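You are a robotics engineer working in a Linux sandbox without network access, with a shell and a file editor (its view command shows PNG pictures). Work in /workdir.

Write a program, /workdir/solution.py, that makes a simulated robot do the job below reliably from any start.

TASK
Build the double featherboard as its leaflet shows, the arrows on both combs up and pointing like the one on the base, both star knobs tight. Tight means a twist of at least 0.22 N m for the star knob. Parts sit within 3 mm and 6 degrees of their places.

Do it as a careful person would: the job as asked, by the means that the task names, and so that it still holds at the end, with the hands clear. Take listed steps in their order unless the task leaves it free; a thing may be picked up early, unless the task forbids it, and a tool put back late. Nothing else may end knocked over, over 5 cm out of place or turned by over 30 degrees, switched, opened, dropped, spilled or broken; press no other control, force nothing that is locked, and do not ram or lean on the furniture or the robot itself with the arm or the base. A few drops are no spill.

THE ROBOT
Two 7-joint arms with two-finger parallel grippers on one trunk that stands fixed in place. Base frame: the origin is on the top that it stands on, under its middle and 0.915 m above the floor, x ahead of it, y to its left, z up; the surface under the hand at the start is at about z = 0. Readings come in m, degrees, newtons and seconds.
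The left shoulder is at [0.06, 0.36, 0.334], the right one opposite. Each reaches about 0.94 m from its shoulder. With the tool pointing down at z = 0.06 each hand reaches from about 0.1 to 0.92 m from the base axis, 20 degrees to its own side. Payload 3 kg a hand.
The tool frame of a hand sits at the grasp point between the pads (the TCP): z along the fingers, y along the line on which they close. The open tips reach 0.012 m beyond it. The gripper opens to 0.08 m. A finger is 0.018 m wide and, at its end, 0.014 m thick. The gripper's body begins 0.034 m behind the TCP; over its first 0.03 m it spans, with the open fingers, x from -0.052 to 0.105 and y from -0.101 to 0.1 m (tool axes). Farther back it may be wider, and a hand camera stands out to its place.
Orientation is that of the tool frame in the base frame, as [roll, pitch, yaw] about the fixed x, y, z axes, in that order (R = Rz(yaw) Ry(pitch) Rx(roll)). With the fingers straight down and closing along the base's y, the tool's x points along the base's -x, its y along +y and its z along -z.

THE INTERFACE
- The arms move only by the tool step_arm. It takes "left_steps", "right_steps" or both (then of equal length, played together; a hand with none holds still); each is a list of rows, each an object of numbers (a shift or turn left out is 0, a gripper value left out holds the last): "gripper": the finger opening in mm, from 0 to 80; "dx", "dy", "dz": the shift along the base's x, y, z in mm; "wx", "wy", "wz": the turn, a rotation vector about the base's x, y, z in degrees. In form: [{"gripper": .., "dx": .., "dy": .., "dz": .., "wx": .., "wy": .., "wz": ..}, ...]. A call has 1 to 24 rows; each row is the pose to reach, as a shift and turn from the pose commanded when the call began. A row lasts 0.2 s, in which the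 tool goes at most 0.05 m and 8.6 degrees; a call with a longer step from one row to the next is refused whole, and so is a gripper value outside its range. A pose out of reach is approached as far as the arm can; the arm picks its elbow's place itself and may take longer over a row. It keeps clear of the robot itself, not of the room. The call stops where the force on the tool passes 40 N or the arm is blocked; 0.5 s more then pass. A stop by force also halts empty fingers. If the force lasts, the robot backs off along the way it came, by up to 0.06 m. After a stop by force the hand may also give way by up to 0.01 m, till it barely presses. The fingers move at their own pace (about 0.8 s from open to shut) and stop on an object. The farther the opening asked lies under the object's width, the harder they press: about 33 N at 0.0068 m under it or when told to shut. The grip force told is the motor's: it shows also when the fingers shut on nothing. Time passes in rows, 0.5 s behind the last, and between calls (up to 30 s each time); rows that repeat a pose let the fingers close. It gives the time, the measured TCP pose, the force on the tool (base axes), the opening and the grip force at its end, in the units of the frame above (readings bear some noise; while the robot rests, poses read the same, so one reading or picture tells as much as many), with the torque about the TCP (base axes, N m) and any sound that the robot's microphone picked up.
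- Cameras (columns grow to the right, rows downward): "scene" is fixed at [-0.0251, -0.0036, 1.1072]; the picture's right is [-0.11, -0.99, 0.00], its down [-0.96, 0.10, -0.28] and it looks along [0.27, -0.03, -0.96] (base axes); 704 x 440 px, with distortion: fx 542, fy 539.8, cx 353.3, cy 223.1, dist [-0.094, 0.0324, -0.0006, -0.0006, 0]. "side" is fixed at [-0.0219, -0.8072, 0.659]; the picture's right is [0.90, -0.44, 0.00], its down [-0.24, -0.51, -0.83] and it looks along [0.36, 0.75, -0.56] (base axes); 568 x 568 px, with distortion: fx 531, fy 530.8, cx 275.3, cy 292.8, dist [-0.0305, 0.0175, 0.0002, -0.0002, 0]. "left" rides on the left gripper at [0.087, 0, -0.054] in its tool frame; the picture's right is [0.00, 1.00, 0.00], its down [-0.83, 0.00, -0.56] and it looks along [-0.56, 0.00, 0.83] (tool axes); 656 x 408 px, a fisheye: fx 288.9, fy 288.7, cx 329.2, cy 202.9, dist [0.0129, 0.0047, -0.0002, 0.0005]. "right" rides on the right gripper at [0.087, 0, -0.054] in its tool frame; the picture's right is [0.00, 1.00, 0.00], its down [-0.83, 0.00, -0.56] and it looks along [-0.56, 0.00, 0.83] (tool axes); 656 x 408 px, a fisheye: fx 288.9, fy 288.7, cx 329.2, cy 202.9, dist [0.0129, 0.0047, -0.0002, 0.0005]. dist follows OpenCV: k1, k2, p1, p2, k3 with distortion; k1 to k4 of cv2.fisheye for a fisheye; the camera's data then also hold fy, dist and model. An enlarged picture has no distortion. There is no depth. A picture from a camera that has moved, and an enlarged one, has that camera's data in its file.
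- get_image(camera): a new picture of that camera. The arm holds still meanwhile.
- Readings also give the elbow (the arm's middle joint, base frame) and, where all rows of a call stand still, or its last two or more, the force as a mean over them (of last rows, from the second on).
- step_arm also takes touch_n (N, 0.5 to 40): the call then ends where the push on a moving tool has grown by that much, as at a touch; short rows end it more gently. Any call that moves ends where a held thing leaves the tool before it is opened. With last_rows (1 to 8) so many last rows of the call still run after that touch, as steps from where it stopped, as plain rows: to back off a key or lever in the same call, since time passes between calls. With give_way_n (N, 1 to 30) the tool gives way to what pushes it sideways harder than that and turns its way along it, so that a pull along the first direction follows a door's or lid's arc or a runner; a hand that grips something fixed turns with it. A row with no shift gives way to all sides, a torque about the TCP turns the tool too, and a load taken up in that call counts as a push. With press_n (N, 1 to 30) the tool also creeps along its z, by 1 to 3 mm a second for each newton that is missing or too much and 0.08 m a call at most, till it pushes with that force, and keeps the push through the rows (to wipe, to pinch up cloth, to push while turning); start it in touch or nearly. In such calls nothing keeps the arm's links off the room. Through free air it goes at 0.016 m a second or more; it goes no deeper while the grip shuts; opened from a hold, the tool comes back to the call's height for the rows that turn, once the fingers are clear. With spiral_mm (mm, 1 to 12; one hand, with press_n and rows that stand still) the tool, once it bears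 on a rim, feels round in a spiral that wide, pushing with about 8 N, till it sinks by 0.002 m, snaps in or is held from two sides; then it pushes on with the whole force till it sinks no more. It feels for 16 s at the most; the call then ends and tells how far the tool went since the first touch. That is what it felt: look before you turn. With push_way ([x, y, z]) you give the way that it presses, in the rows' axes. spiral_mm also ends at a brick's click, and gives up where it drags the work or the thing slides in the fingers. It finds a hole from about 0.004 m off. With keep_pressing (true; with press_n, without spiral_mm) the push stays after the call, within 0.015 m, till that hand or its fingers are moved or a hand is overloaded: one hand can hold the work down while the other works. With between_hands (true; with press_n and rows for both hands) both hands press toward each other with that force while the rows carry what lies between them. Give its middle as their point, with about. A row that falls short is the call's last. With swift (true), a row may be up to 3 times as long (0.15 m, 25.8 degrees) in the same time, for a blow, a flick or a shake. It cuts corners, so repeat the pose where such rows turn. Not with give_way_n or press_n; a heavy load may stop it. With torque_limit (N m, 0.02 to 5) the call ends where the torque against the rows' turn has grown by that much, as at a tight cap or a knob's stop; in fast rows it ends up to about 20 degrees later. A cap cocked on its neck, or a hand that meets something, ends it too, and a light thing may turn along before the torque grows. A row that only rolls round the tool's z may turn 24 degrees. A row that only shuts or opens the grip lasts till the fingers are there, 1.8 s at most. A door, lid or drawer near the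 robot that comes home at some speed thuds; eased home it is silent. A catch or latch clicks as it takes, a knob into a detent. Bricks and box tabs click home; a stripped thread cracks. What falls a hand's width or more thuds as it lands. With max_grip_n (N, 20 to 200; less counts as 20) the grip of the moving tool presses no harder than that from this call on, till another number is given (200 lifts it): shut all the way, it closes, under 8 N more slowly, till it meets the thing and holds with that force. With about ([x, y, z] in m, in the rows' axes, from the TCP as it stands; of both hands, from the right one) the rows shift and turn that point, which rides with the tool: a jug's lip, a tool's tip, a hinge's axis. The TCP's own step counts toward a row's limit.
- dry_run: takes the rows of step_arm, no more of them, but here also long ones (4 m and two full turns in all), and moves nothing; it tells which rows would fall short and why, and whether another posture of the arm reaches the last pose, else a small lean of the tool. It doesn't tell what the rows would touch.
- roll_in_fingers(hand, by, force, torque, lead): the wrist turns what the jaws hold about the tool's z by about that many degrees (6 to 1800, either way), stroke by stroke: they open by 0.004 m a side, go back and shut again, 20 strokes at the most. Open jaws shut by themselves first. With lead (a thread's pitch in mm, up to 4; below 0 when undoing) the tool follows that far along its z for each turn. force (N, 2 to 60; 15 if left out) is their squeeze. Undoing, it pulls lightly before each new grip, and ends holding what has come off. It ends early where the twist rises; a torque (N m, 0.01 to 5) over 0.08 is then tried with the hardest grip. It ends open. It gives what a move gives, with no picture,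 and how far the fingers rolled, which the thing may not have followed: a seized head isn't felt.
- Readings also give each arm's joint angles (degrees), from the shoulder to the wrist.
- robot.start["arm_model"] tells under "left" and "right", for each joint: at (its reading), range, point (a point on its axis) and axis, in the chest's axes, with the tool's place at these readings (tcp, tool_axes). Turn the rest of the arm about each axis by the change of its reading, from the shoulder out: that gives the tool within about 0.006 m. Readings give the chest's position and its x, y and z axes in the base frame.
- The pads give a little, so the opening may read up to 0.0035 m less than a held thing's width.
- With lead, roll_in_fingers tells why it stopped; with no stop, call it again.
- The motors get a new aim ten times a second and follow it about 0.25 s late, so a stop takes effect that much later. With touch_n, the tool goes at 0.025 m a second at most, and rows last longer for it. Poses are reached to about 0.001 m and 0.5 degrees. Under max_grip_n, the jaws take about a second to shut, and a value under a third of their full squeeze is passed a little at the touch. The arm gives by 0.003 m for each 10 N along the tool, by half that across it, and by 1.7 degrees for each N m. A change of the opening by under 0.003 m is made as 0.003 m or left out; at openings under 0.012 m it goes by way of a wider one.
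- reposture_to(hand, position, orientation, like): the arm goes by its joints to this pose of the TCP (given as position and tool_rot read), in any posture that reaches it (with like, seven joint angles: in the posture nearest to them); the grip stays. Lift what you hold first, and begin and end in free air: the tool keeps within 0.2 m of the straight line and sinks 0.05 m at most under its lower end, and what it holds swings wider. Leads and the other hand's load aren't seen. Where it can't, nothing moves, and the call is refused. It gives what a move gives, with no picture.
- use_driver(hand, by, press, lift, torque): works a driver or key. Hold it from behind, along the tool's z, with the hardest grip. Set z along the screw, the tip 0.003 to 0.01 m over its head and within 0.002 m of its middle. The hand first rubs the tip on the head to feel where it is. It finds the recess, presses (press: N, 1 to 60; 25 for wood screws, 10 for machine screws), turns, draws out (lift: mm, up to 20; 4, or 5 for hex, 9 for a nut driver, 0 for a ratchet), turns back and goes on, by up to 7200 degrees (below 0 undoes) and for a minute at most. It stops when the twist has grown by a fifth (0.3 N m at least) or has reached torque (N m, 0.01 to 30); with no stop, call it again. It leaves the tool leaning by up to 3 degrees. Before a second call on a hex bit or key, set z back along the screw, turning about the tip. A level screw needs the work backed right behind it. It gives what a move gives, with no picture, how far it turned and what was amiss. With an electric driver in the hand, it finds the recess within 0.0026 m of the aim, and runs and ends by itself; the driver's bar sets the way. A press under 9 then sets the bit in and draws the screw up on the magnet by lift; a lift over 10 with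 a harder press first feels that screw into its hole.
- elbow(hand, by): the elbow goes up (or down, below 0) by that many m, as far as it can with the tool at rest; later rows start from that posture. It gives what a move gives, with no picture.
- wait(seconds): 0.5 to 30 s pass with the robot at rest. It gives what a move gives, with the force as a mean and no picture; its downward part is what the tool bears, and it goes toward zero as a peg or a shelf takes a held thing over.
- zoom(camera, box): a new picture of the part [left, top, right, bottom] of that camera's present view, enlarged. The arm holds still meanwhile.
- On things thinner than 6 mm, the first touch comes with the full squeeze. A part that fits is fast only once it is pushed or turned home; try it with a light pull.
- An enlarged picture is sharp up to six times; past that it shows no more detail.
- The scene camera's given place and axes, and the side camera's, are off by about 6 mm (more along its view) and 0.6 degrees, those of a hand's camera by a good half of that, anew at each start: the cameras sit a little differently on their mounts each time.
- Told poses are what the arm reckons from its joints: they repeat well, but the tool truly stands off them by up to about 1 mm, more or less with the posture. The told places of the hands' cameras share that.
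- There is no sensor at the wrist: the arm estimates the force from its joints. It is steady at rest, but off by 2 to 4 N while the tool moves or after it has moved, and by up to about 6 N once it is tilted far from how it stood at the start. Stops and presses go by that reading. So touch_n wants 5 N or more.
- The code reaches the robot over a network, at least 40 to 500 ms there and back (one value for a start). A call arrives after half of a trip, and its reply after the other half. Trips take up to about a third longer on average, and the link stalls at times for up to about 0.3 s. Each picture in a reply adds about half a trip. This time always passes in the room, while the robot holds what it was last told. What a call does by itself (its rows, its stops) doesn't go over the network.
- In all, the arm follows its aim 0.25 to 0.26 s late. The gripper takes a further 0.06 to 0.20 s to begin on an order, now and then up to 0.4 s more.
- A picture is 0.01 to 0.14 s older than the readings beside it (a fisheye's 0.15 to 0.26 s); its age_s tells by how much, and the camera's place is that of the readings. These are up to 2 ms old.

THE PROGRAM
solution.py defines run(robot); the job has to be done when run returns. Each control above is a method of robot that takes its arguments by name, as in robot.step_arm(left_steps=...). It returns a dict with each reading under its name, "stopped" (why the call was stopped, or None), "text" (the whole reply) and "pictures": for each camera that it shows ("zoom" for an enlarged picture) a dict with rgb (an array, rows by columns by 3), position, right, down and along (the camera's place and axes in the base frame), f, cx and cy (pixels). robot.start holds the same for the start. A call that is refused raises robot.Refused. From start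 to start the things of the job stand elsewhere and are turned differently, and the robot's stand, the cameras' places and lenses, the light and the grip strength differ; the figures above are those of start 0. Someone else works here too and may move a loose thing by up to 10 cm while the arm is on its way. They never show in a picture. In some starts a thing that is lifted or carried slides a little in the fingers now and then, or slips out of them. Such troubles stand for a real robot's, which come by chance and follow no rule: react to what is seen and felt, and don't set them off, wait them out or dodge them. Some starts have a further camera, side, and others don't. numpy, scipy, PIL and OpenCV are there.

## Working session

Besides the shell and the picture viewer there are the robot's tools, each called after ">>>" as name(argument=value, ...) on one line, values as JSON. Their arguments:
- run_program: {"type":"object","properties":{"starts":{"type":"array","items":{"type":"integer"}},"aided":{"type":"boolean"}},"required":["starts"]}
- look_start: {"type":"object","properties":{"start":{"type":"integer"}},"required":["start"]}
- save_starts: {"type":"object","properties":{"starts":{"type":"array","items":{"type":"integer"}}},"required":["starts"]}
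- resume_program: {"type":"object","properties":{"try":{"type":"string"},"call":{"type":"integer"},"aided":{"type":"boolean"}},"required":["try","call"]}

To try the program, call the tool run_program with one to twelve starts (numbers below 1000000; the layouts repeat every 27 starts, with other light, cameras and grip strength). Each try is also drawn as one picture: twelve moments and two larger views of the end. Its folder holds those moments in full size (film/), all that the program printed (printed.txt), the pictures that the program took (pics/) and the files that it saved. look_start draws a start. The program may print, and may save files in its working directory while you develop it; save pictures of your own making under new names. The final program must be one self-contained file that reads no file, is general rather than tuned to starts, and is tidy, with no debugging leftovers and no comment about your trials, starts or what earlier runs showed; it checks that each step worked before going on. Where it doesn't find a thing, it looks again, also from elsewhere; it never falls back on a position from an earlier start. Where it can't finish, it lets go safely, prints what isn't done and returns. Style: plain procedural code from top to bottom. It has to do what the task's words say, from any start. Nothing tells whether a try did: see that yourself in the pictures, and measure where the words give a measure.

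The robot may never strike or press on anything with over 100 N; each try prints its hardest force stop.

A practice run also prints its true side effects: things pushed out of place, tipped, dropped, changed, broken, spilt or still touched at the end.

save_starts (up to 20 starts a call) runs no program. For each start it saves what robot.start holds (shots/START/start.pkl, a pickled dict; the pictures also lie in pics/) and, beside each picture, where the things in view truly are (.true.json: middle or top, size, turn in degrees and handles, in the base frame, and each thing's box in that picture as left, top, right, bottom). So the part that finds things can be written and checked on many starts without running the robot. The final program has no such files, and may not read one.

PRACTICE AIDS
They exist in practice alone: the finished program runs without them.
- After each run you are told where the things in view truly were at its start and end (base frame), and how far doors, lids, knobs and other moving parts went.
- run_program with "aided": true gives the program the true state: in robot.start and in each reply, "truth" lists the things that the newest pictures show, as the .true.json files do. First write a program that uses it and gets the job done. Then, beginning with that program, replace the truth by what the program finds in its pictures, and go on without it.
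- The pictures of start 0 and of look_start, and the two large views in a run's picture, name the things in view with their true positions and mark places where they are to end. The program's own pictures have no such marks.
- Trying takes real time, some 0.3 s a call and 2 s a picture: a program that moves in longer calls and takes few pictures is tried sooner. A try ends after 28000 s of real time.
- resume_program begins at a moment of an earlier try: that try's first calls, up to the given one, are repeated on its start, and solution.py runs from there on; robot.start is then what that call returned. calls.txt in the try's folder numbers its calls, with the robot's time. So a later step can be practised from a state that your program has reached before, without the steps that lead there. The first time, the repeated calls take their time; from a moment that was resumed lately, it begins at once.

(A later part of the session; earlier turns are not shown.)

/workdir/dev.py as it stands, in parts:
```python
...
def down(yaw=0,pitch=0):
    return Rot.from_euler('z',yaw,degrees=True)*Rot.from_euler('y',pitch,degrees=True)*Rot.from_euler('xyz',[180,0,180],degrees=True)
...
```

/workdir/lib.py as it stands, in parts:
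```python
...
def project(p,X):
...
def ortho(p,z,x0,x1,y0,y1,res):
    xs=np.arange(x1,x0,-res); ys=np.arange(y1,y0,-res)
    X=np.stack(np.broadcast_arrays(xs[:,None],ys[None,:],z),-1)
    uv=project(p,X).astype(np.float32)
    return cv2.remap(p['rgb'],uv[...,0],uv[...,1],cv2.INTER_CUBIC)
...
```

View /workdir/viz/a.png

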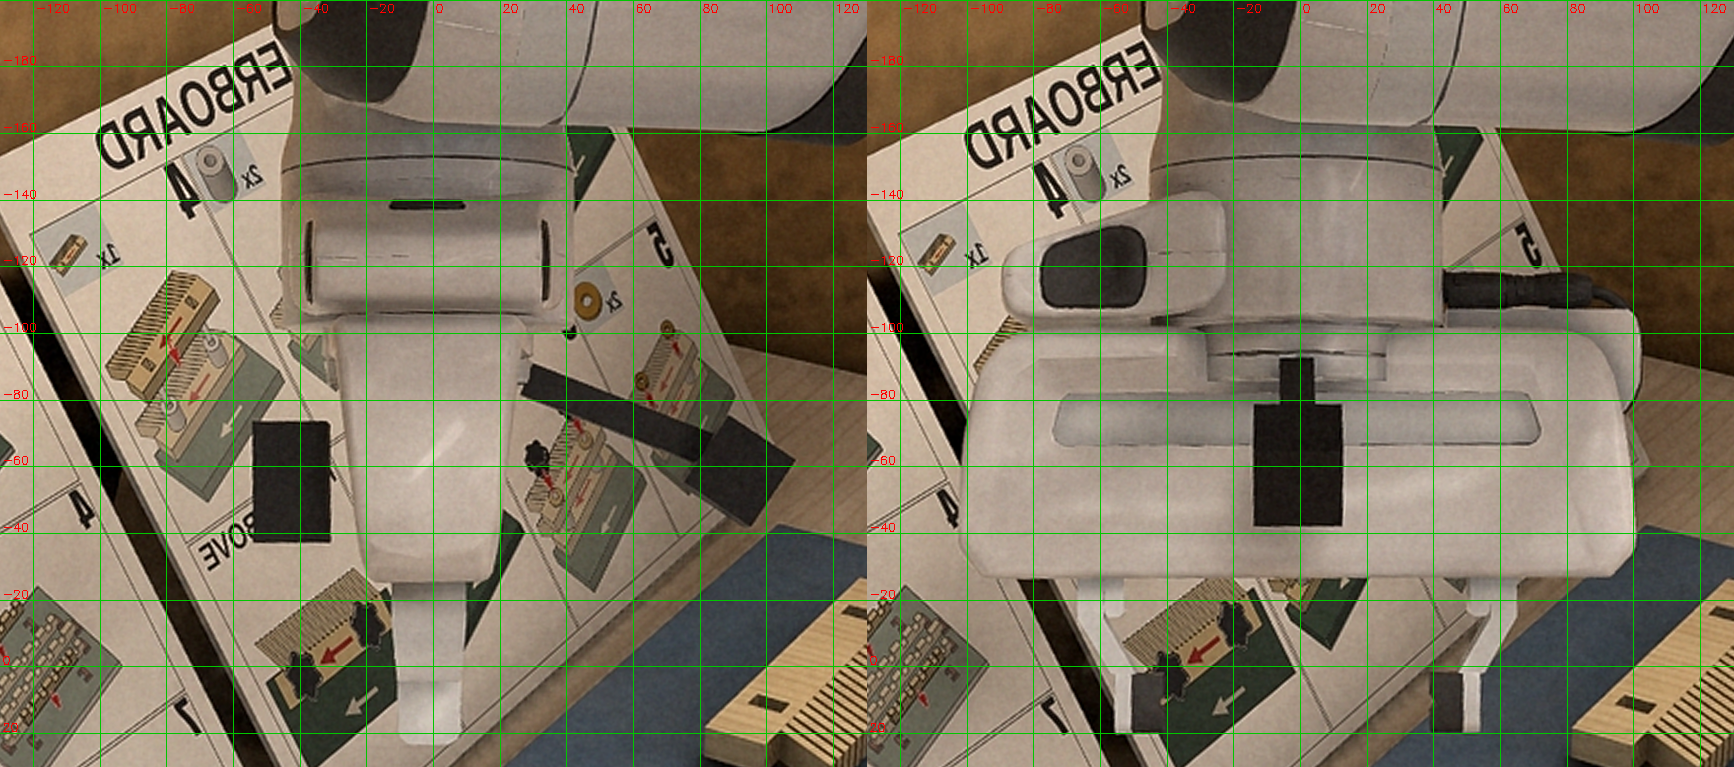

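```bash
cd /workdir; mkdir -p src; cat > src/a_head.py <<'E'
"""Builds the double featherboard: comb, two spacers, comb, two washers, two star knobs."""
import types

import cv2
import numpy as np
from scipy import ndimage
from scipy.spatial.transform import Rotation

HANDS = ("left", "right")
UP = np.array([0.0, 0.0, 1.0])

# What the program knows at the moment: the robot, its last reply and the things it has seen.
now = types.SimpleNamespace()


class Trouble(Exception):
    """A step did not go as planned."""


# ---------------------------------------------------------------- geometry

def turn(axis, degrees):
    return Rotation.from_rotvec(unit(axis) * np.radians(degrees)).as_matrix()


def unit(v):
    v = np.asarray(v, float)
    return v / np.maximum(np.linalg.norm(v, axis=-1, keepdims=True), 1e-12)


def pose(position=(0, 0, 0), axes=np.eye(3)):
    T = np.eye(4)
    T[:3, :3], T[:3, 3] = axes, position
    return T


def inverse(T):
    return pose(-T[:3, :3].T @ T[:3, 3], T[:3, :3].T)


def apply(T, points):
    return np.asarray(points, float) @ T[:3, :3].T + T[:3, 3]


def shifted(T, by):
    return pose(T[:3, 3] + by, T[:3, :3])


def nudge(step):
    """The pose for a small step: three shifts, then a rotation vector in radians."""
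    return pose(step[:3], Rotation.from_rotvec(step[3:]).as_matrix())


def angle(a, b):
    return np.degrees(np.arccos(np.clip(unit(a) @ unit(b), -1, 1)))


def heading(v):
    return np.degrees(np.arctan2(v[1], v[0]))


def tool_axes(yaw, lean=0.0):
    """Fingers down. At yaw 0 the camera is on the robot's side; a lean above 0 lowers it."""
    return turn(UP, yaw) @ np.diag([-1.0, 1.0, -1.0]) @ turn([0, 1, 0], -lean)


def block(centre, size, axes=np.eye(3)):
    return pose(centre, axes), np.asarray(size, float) / 2


def distance_to_blocks(points, blocks):
    """For each point, its distance to the nearest block (below 0 inside one)."""
    least = np.full(points.shape[:-1], 9.0)
    for T, half in blocks:
        d = np.abs((points - T[:3, 3]) @ T[:3, :3]) - half
        outside = np.sqrt((np.maximum(d, 0) ** 2).sum(-1))
        least = np.minimum(least, outside + np.minimum(d.max(-1), 0))
    return least

E
cat > src/b_arm.py <<'E'

# ---------------------------------------------------------------- the arms

SHOULDER = {"left": np.array([0.06, 0.36, 0.334]), "right": np.array([0.06, -0.36, 0.334])}
MIRROR = {"left": -1.0, "right": 1.0}
JOINT_LOW = np.array([-164.0, -99, -164, 6, -164, -33, -209])
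JOINT_HIGH = np.array([164.0, 99, 164, 174, 164, 179, 119])
JOINT_WEIGHT = np.array([1.0, 1.0, 0.8, 1.0, 0.7, 0.7, 0.3])
UPPER_ARM = np.array([0.0825, 0, 0.316])
FOREARM = np.array([-0.0825, 0, 0.384])
WRIST = np.array([-0.088, 0, 0.207])
FINGERTIP = 0.012

# Balls that cover the links: frame, x, y, z, radius. The first six stay near the shoulder.
LINK_BALLS = np.array(
    [[0, 0, y, 0, 0.07] for y in (-0.065, 0.065)]
    + [[1, 0, 0, z, 0.07] for z in (0.06, 0.13, 0.2)] + [[1, 0.03, 0, 0.26, 0.075]]
    + [[2, 0, y, 0, 0.068] for y in (-0.055, 0.055)]
    + [[2, -0.05, 0, 0.05, 0.08], [2, -0.0825, 0, 0.11, 0.07], [2, -0.0825, 0, 0.17, 0.07]]
    + [[3, 0, y, z, 0.055] for y in (-0.06, 0.06) for z in (-0.15, -0.075, 0)]
    + [[4, 0, 0, 0, 0.06], [4, -0.045, 0, 0, 0.06], [4, -0.088, 0, -0.025, 0.058], [4, -0.088, 0, 0.03, 0.058]])


def hand_balls(opening):
    """Balls that cover the gripper, in the tool frame: x, y, z, radius."""
    balls = [[0, 0, -0.125, 0.048], [0.05, 0, -0.085, 0.012], [-0.041, 0, -0.072, 0.017]]
    balls += [[0.092, y, -0.066, 0.017] for y in (-0.007, 0.007)]
    balls += [[x, y, -0.05, 0.005] for x in (-0.048, -0.035) for y in (-0.012, 0, 0.012)]
    balls += [[x, y, -0.125, 0.024] for x in (-0.02, 0.02) for y in (-0.068, 0.068)]
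    balls += [[0, y, z, r] for y in (-0.072, -0.036, 0, 0.036, 0.072) for z, r in ((-0.085, 0.03), (-0.06, 0.027))]
    balls += [[x, y, -0.043, 0.009] for x in (-0.011, 0.011) for y in np.linspace(-0.092, 0.092, 11)]
    for side in (-1, 1):
        balls += [[x, side * (opening / 2 + y), z, 0.003] for x in (-0.006, 0.006)
                  for y in (0.003, 0.011) for z in (-0.003, FINGERTIP - 0.003)]
        balls += [[0, side * (opening / 2 + 0.013), -0.012, 0.009], [0, side * (opening / 2 + 0.018), -0.026, 0.011]]
    return np.array(balls)


def about_z(a):
    c, s, o = np.cos(a), np.sin(a), np.zeros_like(a)
    return np.stack([c, -s, o, s, c, o, o, o, o + 1], -1).reshape(-1, 3, 3)


def about_y(a):
    c, s, o = np.cos(a), np.sin(a), np.zeros_like(a)
    return np.stack([c, o, s, o, o + 1, o, -s, o, c], -1).reshape(-1, 3, 3)


def link_frames(hand, postures):
    """Origins and axes of shoulder, upper arm, elbow, forearm, wrist and tool for each posture."""
    q, m = np.radians(np.atleast_2d(postures)), MIRROR[hand]
    R0 = about_z(m * q[:, 0])
    R1 = R0 @ about_y(q[:, 1]) @ about_z(m * q[:, 2])
    R2 = R1 @ about_y(q[:, 3])
    R3 = R2 @ about_z(m * q[:, 4])
    R4 = R3 @ about_y(q[:, 5])
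    R5 = R4 @ about_z(m * q[:, 6])
    shoulder = np.tile(SHOULDER[hand], (len(q), 1))
    elbow = shoulder + R1 @ UPPER_ARM
    wrist = elbow + R2 @ FOREARM
    return (np.stack([shoulder, shoulder, elbow, wrist, wrist, wrist + R4 @ WRIST], 1),
            np.stack([R0, R1, R2, R3, R4, R5], 1))


def tool_at(hand, posture):
    origins, axes = link_frames(hand, posture)
    return pose(origins[0, 5], axes[0, 5])


def postures_for(hand, T, margin=3.0, step=1.5):
    """All postures that put the tool at T, solved in closed form for each angle of the last joint."""
    m = MIRROR[hand]
    q7 = np.radians(np.arange(JOINT_LOW[6], JOINT_HIGH[6], step))
    R4 = T[:3, :3] @ about_z(-m * q7)
    reach = T[:3, 3] - R4 @ WRIST - SHOULDER[hand]
    a, b = np.linalg.norm(UPPER_ARM), np.linalg.norm(FOREARM)
    bend = ((reach ** 2).sum(1) - a * a - b * b) / (2 * a * b)
    q4 = np.arccos(np.clip(bend, -1, 1)) + np.arcsin(UPPER_ARM[0] / a) - np.arcsin(FOREARM[0] / b)
    in_forearm = about_y(-q4) @ UPPER_ARM + FOREARM
    in_wrist = np.einsum("nji,nj->ni", R4, reach)
    sine = -in_wrist[:, 1] / in_forearm[:, 0]
    ok = (np.abs(bend) < 0.97) & (np.abs(sine) < 1)
    q7, q4, in_forearm, in_wrist, sine, R4 = (v[ok] for v in (q7, q4, in_forearm, in_wrist, sine, R4))
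    found = []
    for q5 in (np.arcsin(sine), np.pi - np.arcsin(sine)):
        q6 = np.arctan2(np.cos(q5) * in_forearm[:, 0], in_forearm[:, 2]) - np.arctan2(in_wrist[:, 0], in_wrist[:, 2])
        R1 = R4 @ about_y(-q6) @ about_z(-q5) @ about_y(-q4)
        for s in (1, -1):
            q1 = np.arctan2(s * R1[:, 1, 2], s * R1[:, 0, 2])
            q2 = s * np.arccos(np.clip(R1[:, 2, 2], -1, 1))
            q3 = np.arctan2(s * R1[:, 2, 1], -s * R1[:, 2, 0])
            found.append(np.stack([m * q1, q2, m * q3, q4, m * q5, q6, q7], 1))
    middle = (JOINT_LOW + JOINT_HIGH) / 2
    q = (np.degrees(np.concatenate(found)) - middle + 180) % 360 - 180 + middle
    return q[((q > JOINT_LOW + margin) & (q < JOINT_HIGH - margin)).all(1)]


def arm_balls(hand, postures, tool_balls):
    """Centres (posture, ball, xyz) and radii of the balls on the links, then of those on the tool."""
    origins, axes = link_frames(hand, postures)
    balls = np.vstack([LINK_BALLS, np.c_[np.full(len(tool_balls), 5), tool_balls]])
    frame = balls[:, 0].astype(int)
    return origins[:, frame] + np.einsum("nbij,bj->nbi", axes[:, frame], balls[:, 1:4]), balls[:, 4]


def other(hand):
    return HANDS[1 - HANDS.index(hand)]


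def column_gap(hand, points):
    """Distance from points to the column that carries an arm."""
    aside = np.linalg.norm(points[..., :2] - SHOULDER[hand][:2], axis=-1)
    radius = np.interp(points[..., 2], [0.02, 0.06, 0.14, 0.25], [0.085, 0.068, 0.06, 0.07])
    return np.hypot(np.maximum(aside - radius, 0), np.maximum(points[..., 2] - 0.35, 0))


def arm_clearance(hand, postures, tool_balls, blocks, mind_other=True):
    """For each posture, the room that its links and that its tool have, as two arrays."""
    centres, radii = arm_balls(hand, postures, tool_balls)
    gap = np.minimum(distance_to_blocks(centres, blocks), column_gap(other(hand), centres))
    n = len(LINK_BALLS)
    gap[:, 11:] = np.minimum(gap[:, 11:], column_gap(hand, centres[:, 11:]))
    if mind_other:
        theirs, their_radii = arm_balls(other(hand), joints(other(hand)), tool_cover(other(hand)))
        big = their_radii > 0.01
        theirs, their_radii = theirs[0, big], their_radii[big]
        square = (centres ** 2).sum(-1)[..., None] + (theirs ** 2).sum(-1) - 2 * centres @ theirs.T
        gap = np.minimum(gap, (np.sqrt(np.maximum(square, 0)) - their_radii).min(-1))
    own = np.linalg.norm(centres[:, n:, None] - centres[:, None, :6], axis=-1) - radii[:6]
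    gap[:, n:] = np.minimum(gap[:, n:], own.min(-1))
    gap -= radii
    return gap[:, :n].min(1), gap[:, n:].min(1)


def tool_clearance(T, tool_balls, blocks):
    centres = apply(T, tool_balls[:, :3])
    gap = np.minimum(distance_to_blocks(centres, blocks), np.minimum(*(column_gap(h, centres) for h in HANDS)))
    return (gap - tool_balls[:, 3]).min()


def posture_cost(hand, postures):
    """Low for easy postures: the elbow high, the wrist unflipped, the joints far from their limits."""
    slack = np.minimum(postures - JOINT_LOW, JOINT_HIGH - postures)
    elbow = link_frames(hand, postures)[0][:, 2]
    return (4 * np.maximum(0, 15 - slack).sum(1) + 600 * np.maximum(0, 0.58 - elbow[:, 2])
            + 0.25 * np.abs(postures[:, [0, 2, 4]]).sum(1))


def joint_distance(a, b):
    return np.linalg.norm((a - b) * JOINT_WEIGHT, axis=-1)


def best_posture(hand, stations, tool_balls, blocks, near=None, mind_other=False):
    """The easiest posture at the first pose from which the arm can go on through the further ones.

    Returns its cost and the posture, or None if there is none.
    """
    chain = [postures_for(hand, stations[0])]
    for T in stations[1:]:
        further = postures_for(hand, T, margin=2.0)
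        if not len(further) or not len(chain[0]):
            return None
        apart = joint_distance(chain[-1][:, None], further[None])
        chain.append(further[apart.argmin(1)])
        chain = [q[apart.min(1) < 40] for q in chain]
    if not len(chain[0]):
        return None
    cost = np.mean([posture_cost(hand, q) for q in chain], 0)
    if near is not None:
        cost = cost + 0.4 * joint_distance(chain[0], near)
    order = np.argsort(cost)
    for batch in (order[:24:4], order[24::8]):
        if len(batch):
            room = np.min([arm_clearance(hand, q[batch], tool_balls, blocks, mind_other)[0] for q in chain], 0)
            total = np.where(room > 0.012, cost[batch] + 2000 * np.maximum(0, 0.04 - room), np.inf)
            if np.isfinite(total.min()):
                return total.min(), chain[0][batch[total.argmin()]]
    return None


# ---------------------------------------------------------------- moving

def command(name, **arguments):
    now.reply = getattr(now.robot, name)(**arguments)
    return now.reply


def joints(hand):
    return np.array(now.reply[hand + "_joint angles"], float)


def tool(hand):
    axes = Rotation.from_euler("xyz", now.reply[hand + "_tool_rot"], degrees=True).as_matrix()
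    return pose(now.reply[hand + "_position"], axes)


def opening(hand):
    return now.reply[hand + "_opening"]


def force(hand):
    return np.array(now.reply[hand + "_force"], float)


def tool_cover(hand):
    """Balls that cover the gripper and what it holds."""
    balls, held = hand_balls(opening(hand)), now.held[hand]
    if held is None:
        return balls
    cover = SHAPES[held.kind].balls
    return np.vstack([balls, np.c_[apply(held.T, cover[:, :3]), cover[:, 3]]])


def leg_is_free(hand, a, b, balls, blocks, ends):
    """Whether the straight way between two postures is clear; near the ends it may be as tight as there."""
    way = np.linspace(a, b, int(joint_distance(a, b) / 2.5) + 3)
    links, tool_gap = arm_clearance(hand, way, balls, blocks)
    tcp = link_frames(hand, way)[0][:, 5]
    need_links, need_tool = np.full(len(way), 0.015), np.full(len(way), 0.025)
    for posture, link_room, tool_room in ends:
        away = joint_distance(way, posture)
        need_links = np.minimum(need_links, link_room - 0.003 + 0.0002 * away)
        need_tool = np.minimum(need_tool, tool_room - 0.002 + 0.0004 * away)
    return (links > need_links).all() and (tool_gap > need_tool).all() and tcp[:, 2].max() < 0.62


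def raised(hand, posture, by):
    options = postures_for(hand, shifted(tool_at(hand, posture), by))
    return options[[joint_distance(options, posture).argmin()]] if len(options) else np.empty((0, 7))


def plan_way(hand, goal, blocks):
    """Postures that lead from the present one to the goal, found by growing a tree from each end."""
    start, balls = joints(hand), tool_cover(hand)
    ends = [(q, *(gap[0] for gap in arm_clearance(hand, q, balls, blocks))) for q in (start, goal)]

    def free(a, b):
        return leg_is_free(hand, a, b, balls, blocks, ends)

    if free(start, goal):
        return [goal]
    trees = [[[start]], [[goal]]]
    tries = [(side, q) for lift in (0.05, 0.1, 0.18) for side in (0, 1) for q in raised(hand, trees[side][0][0], lift * UP)]
    for k in range(400):
        spread = (12 + k / 8) / JOINT_WEIGHT ** 0.5
        q = start + (goal - start) * now.random.random() + now.random.normal(size=7) * spread
        tries.append((k % 2, np.clip(q, JOINT_LOW + 5, JOINT_HIGH - 5)))
    for side, q in tries:
        if min(gap[0] for gap in arm_clearance(hand, q, balls, blocks)) < 0.015:
            continue
        branch = min(trees[side], key=lambda way: joint_distance(way[-1], q))
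        if not free(branch[-1], q):
            continue
        trees[side].append(branch + [q])
        for meeting in sorted(trees[1 - side], key=lambda way: joint_distance(way[-1], q))[:3]:
            if free(q, meeting[-1]):
                way = (branch + [q] + meeting[::-1])[::1 - 2 * side]
                short = [0]
                while short[-1] < len(way) - 1:
                    i = short[-1]
                    short.append(next(j for j in range(len(way) - 1, i, -1) if j == i + 1 or free(way[i], way[j])))
                return [way[i] for i in short[1:]]
    raise Trouble(f"the {hand} arm finds no clear way")


def split_leg(hand, a, b):
    """Cuts a leg into pieces in which the tool stays near the straight line and hardly sinks."""
    tcp = link_frames(hand, np.linspace(a, b, 11))[0][:, 5]
    stray = np.linalg.norm(tcp - np.linspace(tcp[0], tcp[-1], 11), axis=1).max()
    sink = min(tcp[0, 2], tcp[-1, 2]) - tcp[:, 2].min()
    if stray < 0.1 and sink < 0.025:
        return [b]
    return split_leg(hand, a, (a + b) / 2) + split_leg(hand, (a + b) / 2, b)


def reposture(hand, T, posture):
    angles = Rotation.from_matrix(T[:3, :3]).as_euler("xyz", degrees=True)
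    try:
        command("reposture_to", hand=hand, position=T[:3, 3].tolist(), orientation=angles.tolist(), like=posture.tolist())
    except now.robot.Refused as refusal:
        raise Trouble(f"the {hand} arm refuses a posture: {refusal}")
    if now.reply["stopped"]:
        raise Trouble(now.reply["stopped"])


def travel(hand, posture):
    """Takes the arm through free air to a posture; the other arm makes room if it has to."""
    blocks = obstacles()
    way = np.linspace(joints(hand), posture, 12)
    balls = tool_cover(hand)
    if not now.parked[other(hand)] and now.free_to_park[other(hand)]:
        if min(gap.min() for gap in arm_clearance(hand, way, balls, [])) < 0.04:
            park(other(hand))
    now.parked[hand] = False
    for goal in plan_way(hand, posture, blocks):
        for q in split_leg(hand, joints(hand), goal):
            reposture(hand, tool_at(hand, q), q)


def go_to(hand, stations):
    """Travels to the first of these poses, in a posture that also suits the further ones."""
    found = best_posture(hand, stations, tool_cover(hand), obstacles(), near=joints(hand))
    if found is None:
        raise Trouble(f"the {hand} hand cannot reach {stations[0][:3, 3].round(3)}")
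    travel(hand, found[1])


def park(hand):
    """Puts the hand high up on its own side."""
    side = -MIRROR[hand]
    wall = now.board[1, 3] + WALL_ASIDE
    y = min(0.42, wall - 0.16) if hand == "left" else -0.5
    now.free_to_park[hand] = False
    try:
        go_to(hand, [pose([0.42, y, 0.36], tool_axes(side * 0))])
    finally:
        now.free_to_park[hand] = True
    now.parked[hand] = True


def slide(hand, T, stride=0.02, grip=None, rest=0, **options):
    """Moves the tool to T on a straight line. Returns why it stopped early, or None."""
    now.parked[hand] = False
    while True:
        here = tool(hand)
        shift = T[:3, 3] - here[:3, 3]
        spin = Rotation.from_matrix(T[:3, :3] @ here[:3, :3].T).as_rotvec(degrees=True)
        count = int(max(np.linalg.norm(shift) / stride, np.linalg.norm(spin) / 6)) + 1
        shares = [min(1.0, k / count) for k in range(1, count + rest + 1)][:24]
        rows = [dict(zip(("dx", "dy", "dz", "wx", "wy", "wz"), (np.r_[1000 * shift, spin] * s).tolist())) for s in shares]
        if grip is not None:
            rows[0]["gripper"] = 1000 * float(grip)
        command("step_arm", **{hand + "_steps": rows}, **options)
        if now.reply["stopped"] or shares[-1] == 1.0:
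            return now.reply["stopped"]


def set_grip(hand, width, **options):
    command("step_arm", **{hand + "_steps": [{"gripper": 1000 * float(width)}]}, **options)

E
cat > src/c_room.py <<'E'

# ---------------------------------------------------------------- the bench

BOARD_SIZE = np.array([0.31, 0.76, 0.012])
BOARD_TOP = 0.012
WALL_ASIDE = 0.59


def bench_blocks():
    """The bench and the space round the kit board that the arms keep out of."""
    lean = turn([0, 1, 0], 36)
    around = [block([0, 0, -0.5], [4, 4, 1]), block([0, 0, BOARD_TOP / 2], BOARD_SIZE),
              block([0, WALL_ASIDE + 0.5, 1], [4, 1, 3]), block([0.87, 0, 1], [1, 4, 3]),
              block(np.array([0.172, 0.05, 0]) + lean @ [0.05, 0, 0.165], [0.1, 0.94, 0.34], lean),
              block([0.22, -0.53, 0.04], [0.2, 0.17, 0.09]), block([-0.04, -0.75, 0.04], [0.15, 0.4, 0.08]),
              block([0.1, -1.09, 0.09], [0.5, 1.0, 0.18])]
    camera_post = [block([-0.04, 0, 0.6], [0.14, 0.09, 1.2]), block([0, 0, 0.03], [0.15, 0.11, 0.06])]
    return [(now.board @ T, half) for T, half in around] + camera_post


def obstacles(but=()):
    blocks = bench_blocks()
    for thing in now.things:
        if not any(thing is b for b in but):
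            blocks += [(thing.T @ T, half) for T, half in SHAPES[thing.kind].blocks]
    return blocks

E
cat > build.py <<'E'
import glob,sys
def build(extra='',out='/workdir/solution.py',skip=()):
    s=''.join(open(f).read() for f in sorted(glob.glob('/workdir/src/[a-y]_*.py')) if not any(k in f for k in skip))
    s=s.rstrip('\n')+'\n'
    open(out,'w').write(s+('\n\n'+extra if extra else ''))
if __name__=='__main__':
    build(open(sys.argv[1]).read() if len(sys.argv)>1 else '')
    build('','/workdir/core.py')
E
mkdir -p exp; cat > exp/collect1.py <<'E'
import sys; sys.path.insert(0,'/workdir')
import lib, pickle, time
np.set_printoptions(precision=4,suppress=True)
SHAPES={'base':types.SimpleNamespace(blocks=[block([0,0,0.04],[0.074,0.17,0.08])])}
def view(h,X,yaw,lean,dist,half):
    R=tool_axes(yaw,lean); cam=np.array([0.087,0,-0.054]); d=unit([-0.45,0,0.89])
    T=pose(np.array(X)-R@(cam+d*dist),R)
    t=time.time()
    try:
        if tool_clearance(T,tool_cover(h),obstacles())<0.01: raise Trouble('tight')
        go_to(h,[T])
    except Trouble as e: print('skip',yaw,lean,e); return
    p=now.robot.get_image(camera=h)['pictures'][h]; u,v=lib.project(p,X); hp=half/dist*289
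    z=now.robot.zoom(camera=h,box=[int(max(0,u-hp)),int(max(0,v-hp)),int(min(656,u+hp)),int(min(408,v+hp))])['pictures']['zoom']
    now.data.append(dict(hand=h,X=X,full=p,zoom=z,tool=tool(h),q=joints(h)))
    print(h,X,yaw,lean,'t',now.reply['time_s'],joints(h),(tool(h)[:3,3]-T[:3,3])*1000,round(time.time()-t,1))
def run(robot):
    now.robot=robot; now.reply=robot.start; now.held=dict(left=None,right=None); now.parked=dict(left=False,right=False)
    now.free_to_park=dict(left=True,right=True); now.random=np.random.default_rng(0); now.board=pose([0.36,0,0]); now.data=[]
    now.things=[types.SimpleNamespace(kind='base',T=pose([0.287,0,0.012]))]
    park('left'); park('right')
    B=[0.295,0,0.045]
    for yaw,lean,dist in [(0,-25,0.2),(0,0,0.24),(90,10,0.24),(-70,10,0.24),(170,5,0.24),(50,25,0.24)]: view('right',B,yaw,lean,dist,0.1)
    for yaw,lean in [(0,-20),(90,10),(170,10)]: view('right',[0.285,0.234,0.03],yaw,lean,0.2,0.09)
    for yaw,lean in [(0,-20),(90,10),(170,10)]: view('right',[0.367,-0.086,0.03],yaw,lean,0.17,0.03)
    for yaw,lean in [(0,-20),(90,10)]: view('right',[0.36,-0.235,0.02],yaw,lean,0.15,0.03)
    for yaw,lean in [(0,-20),(60,10)]: view('right',[0.45,-0.34,0.02],yaw,lean,0.15,0.03)
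    for yaw,lean,dist in [(0,-25,0.2),(0,0,0.24),(70,10,0.24),(-90,10,0.24),(-170,5,0.24),(-50,25,0.24)]: view('left',B,yaw,lean,dist,0.1)
    for yaw,lean in [(0,-20),(-90,10)]: view('left',[0.415,0.234,0.03],yaw,lean,0.2,0.09)
    pickle.dump(now.data,open('data.pkl','wb'))
E
python3 build.py exp/collect1.py
```

```text
(no output)
```

>>> run_program(starts=[0])

```text
start 0: the program ran to its end; ended at 135 s after 86 calls; force stops 0; side effects: none; picture: runs/005_start0/film.png
truly, at the start (base frame, m): maple featherboard comb middle [0.285, 0.234, 0.027], turned -90.0 degrees; aluminium spacer middle [0.45, -0.34, 0.022], turned -113.0 degrees; brass washer middle [0.27, -0.235, 0.021], turned 180.0 degrees; maple featherboard comb middle [0.415, 0.234, 0.027], turned -90.0 degrees; aluminium spacer middle [0.311, -0.369, 0.022], turned -108.0 degrees; brass washer middle [0.36, -0.235, 0.021], turned 180.0 degrees; star knob middle [0.211, -0.208, 0.024], turned -163.0 degrees; star knob middle [0.367, -0.086, 0.024], turned 94.0 degrees; trivet leaflet middle [0.631, -0.2, 0.133], turned -90.0 degrees; fixings box latch middle [0.464, -0.691, 0.141], turned to 0.0 degrees (shut 0.0, open 100.0); ear defenders middle [0.58, -0.516, 0.041], turned -90.0 degrees; featherboard leaflet middle [0.638, 0.24, 0.133], turned -91.0 degrees; steel bench weight middle [0.32, -0.641, 0.101], turned -90.0 degrees; dowel box lid middle [0.32, -0.641, 0.068], turned -96.0 degrees; blue kit board middle [0.36, 0.0, 0.01], turned -90.0 degrees; featherboard base middle [0.287, 0.0, 0.051], turned -90.0 degrees
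truly, at the end (base frame, m): maple featherboard comb middle [0.285, 0.234, 0.027], turned -90.0 degrees; aluminium spacer middle [0.45, -0.34, 0.022], turned -113.0 degrees; brass washer middle [0.27, -0.235, 0.021], turned 180.0 degrees; maple featherboard comb middle [0.415, 0.234, 0.027], turned -90.0 degrees; aluminium spacer middle [0.311, -0.369, 0.022], turned -108.0 degrees; brass washer middle [0.36, -0.235, 0.021], turned 180.0 degrees; star knob middle [0.211, -0.208, 0.024], turned -163.0 degrees; star knob middle [0.367, -0.086, 0.024], turned 94.0 degrees; ear defenders middle [0.58, -0.516, 0.041], turned -90.0 degrees; trivet leaflet middle [0.631, -0.2, 0.133], turned -90.0 degrees; featherboard leaflet middle [0.638, 0.24, 0.133], turned -91.0 degrees; blue kit board middle [0.36, 0.0, 0.01], turned -90.0 degrees; featherboard base middle [0.287, 0.0, 0.051], turned -90.0 degrees; steel bench weight middle [0.32, -0.641, 0.101], turned -90.0 degrees; dowel box lid middle [0.32, -0.641, 0.068], turned -96.0 degrees; dowel box middle [0.32, -0.641, 0.03], turned -96.0 degrees
truly, parts that move: fixings box latch turns from 0 (shut) to 100 (open) degrees: 0 at the start, 0 to 0 on the way, 0 at the end
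7 [ 25.6 -18.6  29.5 160.7  29.8  30.8 -60.8] [ 0.3    -0.1159  0.1519] 2.3
right [0.295, 0, 0.045] -70 10 t 24.3 [ -23.2   40.4   90.8  134.6  -51.6   68.3 -189.3] [-0.0149 -0.0421 -0.3481] 3.8
right [0.295, 0, 0.045] 170 5 t 29.4 [   3.1   -7.1   49.   144.8   14.4   42.9 -129. ] [-0.1379  0.0076  0.0863] 2.4
right [0.295, 0, 0.045] 50 25 t 35.9 [  63.1   -8.7   10.   154.2  142.8  -13.8 -122.1] [-0.2824 -0.2599  0.4272] 3.0
right [0.285, 0.234, 0.03] 0 -20 t 43.5 [57.3 35.3  5.2 94.8 16.9 60.8 52.2] [ 0.7728 -0.1     0.4152] 3.0
right [0.285, 0.234, 0.03] 90 10 t 47.7 [ 56.2  22.   11.8 121.2  -0.8  27.9 -22.8] [-0.2    -0.3891  0.0719] 2.0
right [0.285, 0.234, 0.03] 170 10 t 52.0 [  53.4   30.2   12.9  104.4    4.    48.8 -108.1] [ 0.0661 -0.6916 -0.5281] 2.2
right [0.367, -0.086, 0.03] 0 -20 t 57.5 [ 35.2  12.4  -0.5 136.3  15.5  48.9  22.8] [-0.3907 -0.3    -0.1972] 2.6
right [0.367, -0.086, 0.03] 90 10 t 62.2 [ 18.5  -0.5  24.  158.1  25.9  17.2 -71.8] [ 0.1   -0.369 -0.113] 2.2
right [0.367, -0.086, 0.03] 170 10 t 66.1 [  15.9    3.7   23.2  148.7   10.6   35.  -139.9] [ 0.2728 -0.1138 -0.413 ] 2.0
right [0.36, -0.235, 0.02] 0 -20 t 72.0 [  2.8   8.6  14.7 148.9   5.6  42.   13.1] [-0.3664  0.1    -0.0388] 2.6
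right [0.36, -0.235, 0.02] 90 10 t 77.0 [   5.1   -4.9   23.1  168.2   43.7   15.9 -104. ] [ 0.     -0.3557 -0.103 ] 2.5
right [0.45, -0.34, 0.02] 0 -20 t 82.0 [  1.1  16.9   1.2 135.    0.7  48.2   2.2] [ 0.1336  0.2    -0.2388] 2.4
right [0.45, -0.34, 0.02] 60 10 t 86.5 [ -4.4   3.4  10.5 158.9  32.8  13.7 -85.4] [ 0.2222  0.5351 -0.203 ] 2.2
left [0.295, 0, 0.045] 0 -25 t 90.3 [ 20.6  11.   25.4 132.4  15.9  56.3  35.5] [-0.1685 -0.4    -0.1905] 2.1
left [0.295, 0, 0.045] 0 0 t 93.2 [ 32.6 -11.5  27.5 151.4   8.5  38.9  53.3] [-0.0072  0.2     0.2209] 2.0
left [0.295, 0, 0.045] 70 10 t 105.7 [ -23.6   33.    89.9  135.3  -45.8   63.2 -193.2] [ 0.3851 -0.4579  0.5519] 4.4
left [0.295, 0, 0.045] -90 10 t 112.1 [  4.2 -25.2  52.8 159.1  45.5  36.8 -71.5] [-0.5     0.1159  0.6519] 3.0
left [0.295, 0, 0.045] -170 5 t 115.7 [   5.3   -6.6   46.6  144.7   13.6   43.  -128.6] [-0.1379 -0.0076 -0.3137] 2.1
left [0.295, 0, 0.045] -50 25 t 122.3 [  63.5   -8.6    8.9  153.7  144.8  -13.8 -124.8] [-0.0824  0.2599  0.5272] 3.0
left [0.415, 0.234, 0.03] 0 -20 t 128.9 [ 13.8   5.6   2.1 139.7   6.2  54.2  11.4] [ 0.0728  0.6    -0.3848] 2.9
left [0.415, 0.234, 0.03] -90 10 t 134.0 [ 16.2  -9.9  -1.1 162.5  21.8  26.3 -94.5] [ 0.3    -0.2109 -0.3281] 2.8
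```

```bash
cd /workdir; cat > grid.py <<'E'
from lib import *
def gridimg(p,c,z,hx,hy,res,step):
    im=ortho(p,z,c[0]-hx,c[0]+hx,c[1]-hy,c[1]+hy,res)[:,:,::-1].copy()
    im=np.clip(255*(im/max(50,np.percentile(im,99.5)))**0.8,0,255).astype(np.uint8); ov=im.copy()
    for u in range(-200,201,step):
        k=int(round((hy-u/1000)/res)); cv2.line(ov,(k,0),(k,2000),(0,255,0),1)
        k2=int(round((hx-u/1000)/res)); cv2.line(ov,(0,k2),(2000,k2),(0,255,0),1)
    im=cv2.addWeighted(im,0.75,ov,0.25,0)
    for u in range(-200,201,step):
        k=int(round((hy-u/1000)/res)); cv2.putText(im,str(u),(k+2,12),0,0.4,(0,255,255))
        k2=int(round((hx-u/1000)/res)); cv2.putText(im,str(u),(2,k2-2),0,0.4,(0,255,255))
    return im
E
python3 - <<'E'
from grid import *
D=pickle.load(open('runs/005_start0/data.pkl','rb'))
for i,d in enumerate(D): print(i,d['hand'],d['X'],d['zoom']['f'],d['zoom']['position'].round(3))
a=gridimg(D[6]['zoom'],[0.285,0.234],0.034,0.036,0.085,0.00012,10)
b=gridimg(D[1]['zoom'],[0.287,0.0],0.026,0.045,0.095,0.00017,10)
W=max(a.shape[1],b.shape[1]); pad=lambda i:np.pad(i,((0,0),(0,W-i.shape[1]),(0,0)))
cv2.imwrite('viz/a.png',np.vstack([pad(a),pad(b)]))
E
```

```text
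0 right [0.295, 0, 0.045] 514.3 [0.29  0.    0.245]
1 right [0.295, 0, 0.045] 663.8 [0.188 0.    0.26 ]
2 right [0.295, 0, 0.045] 665.0 [ 0.296 -0.144  0.238]
3 right [0.295, 0, 0.045] 663.8 [0.246 0.135 0.237]
4 right [0.295, 0, 0.045] 665.0 [ 0.419 -0.022  0.249]
5 right [0.295, 0, 0.045] 662.9 [ 0.174 -0.145  0.194]
6 right [0.285, 0.234, 0.03] 596.1 [0.263 0.234 0.229]
7 right [0.285, 0.234, 0.03] 598.8 [0.286 0.114 0.19 ]
8 right [0.285, 0.234, 0.03] 597.1 [0.403 0.213 0.19 ]
9 right [0.367, -0.086, 0.03] 1781.9 [ 0.347 -0.087  0.198]
10 right [0.367, -0.086, 0.03] 1784.1 [ 0.367 -0.188  0.166]
11 right [0.367, -0.086, 0.03] 1784.1 [ 0.468 -0.104  0.166]
12 right [0.36, -0.235, 0.02] 1563.7 [ 0.343 -0.235  0.169]
13 right [0.36, -0.235, 0.02] 1553.8 [ 0.361 -0.325  0.14 ]
14 right [0.45, -0.34, 0.02] 1552.1 [ 0.433 -0.34   0.169]
15 right [0.45, -0.34, 0.02] 1552.1 [ 0.406 -0.417  0.14 ]
16 left [0.295, 0, 0.045] 516.1 [ 0.288 -0.     0.243]
17 left [0.295, 0, 0.045] 665.9 [ 0.187 -0.     0.257]
18 left [0.295, 0, 0.045] 665.0 [ 0.246 -0.135  0.235]
19 left [0.295, 0, 0.045] 665.9 [0.294 0.143 0.236]
20 left [0.295, 0, 0.045] 664.7 [0.418 0.022 0.247]
21 left [0.295, 0, 0.045] 665.9 [0.173 0.143 0.192]
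22 left [0.415, 0.234, 0.03] 598.1 [0.391 0.234 0.226]
23 left [0.415, 0.234, 0.03] 600.8 [0.415 0.353 0.188]
```

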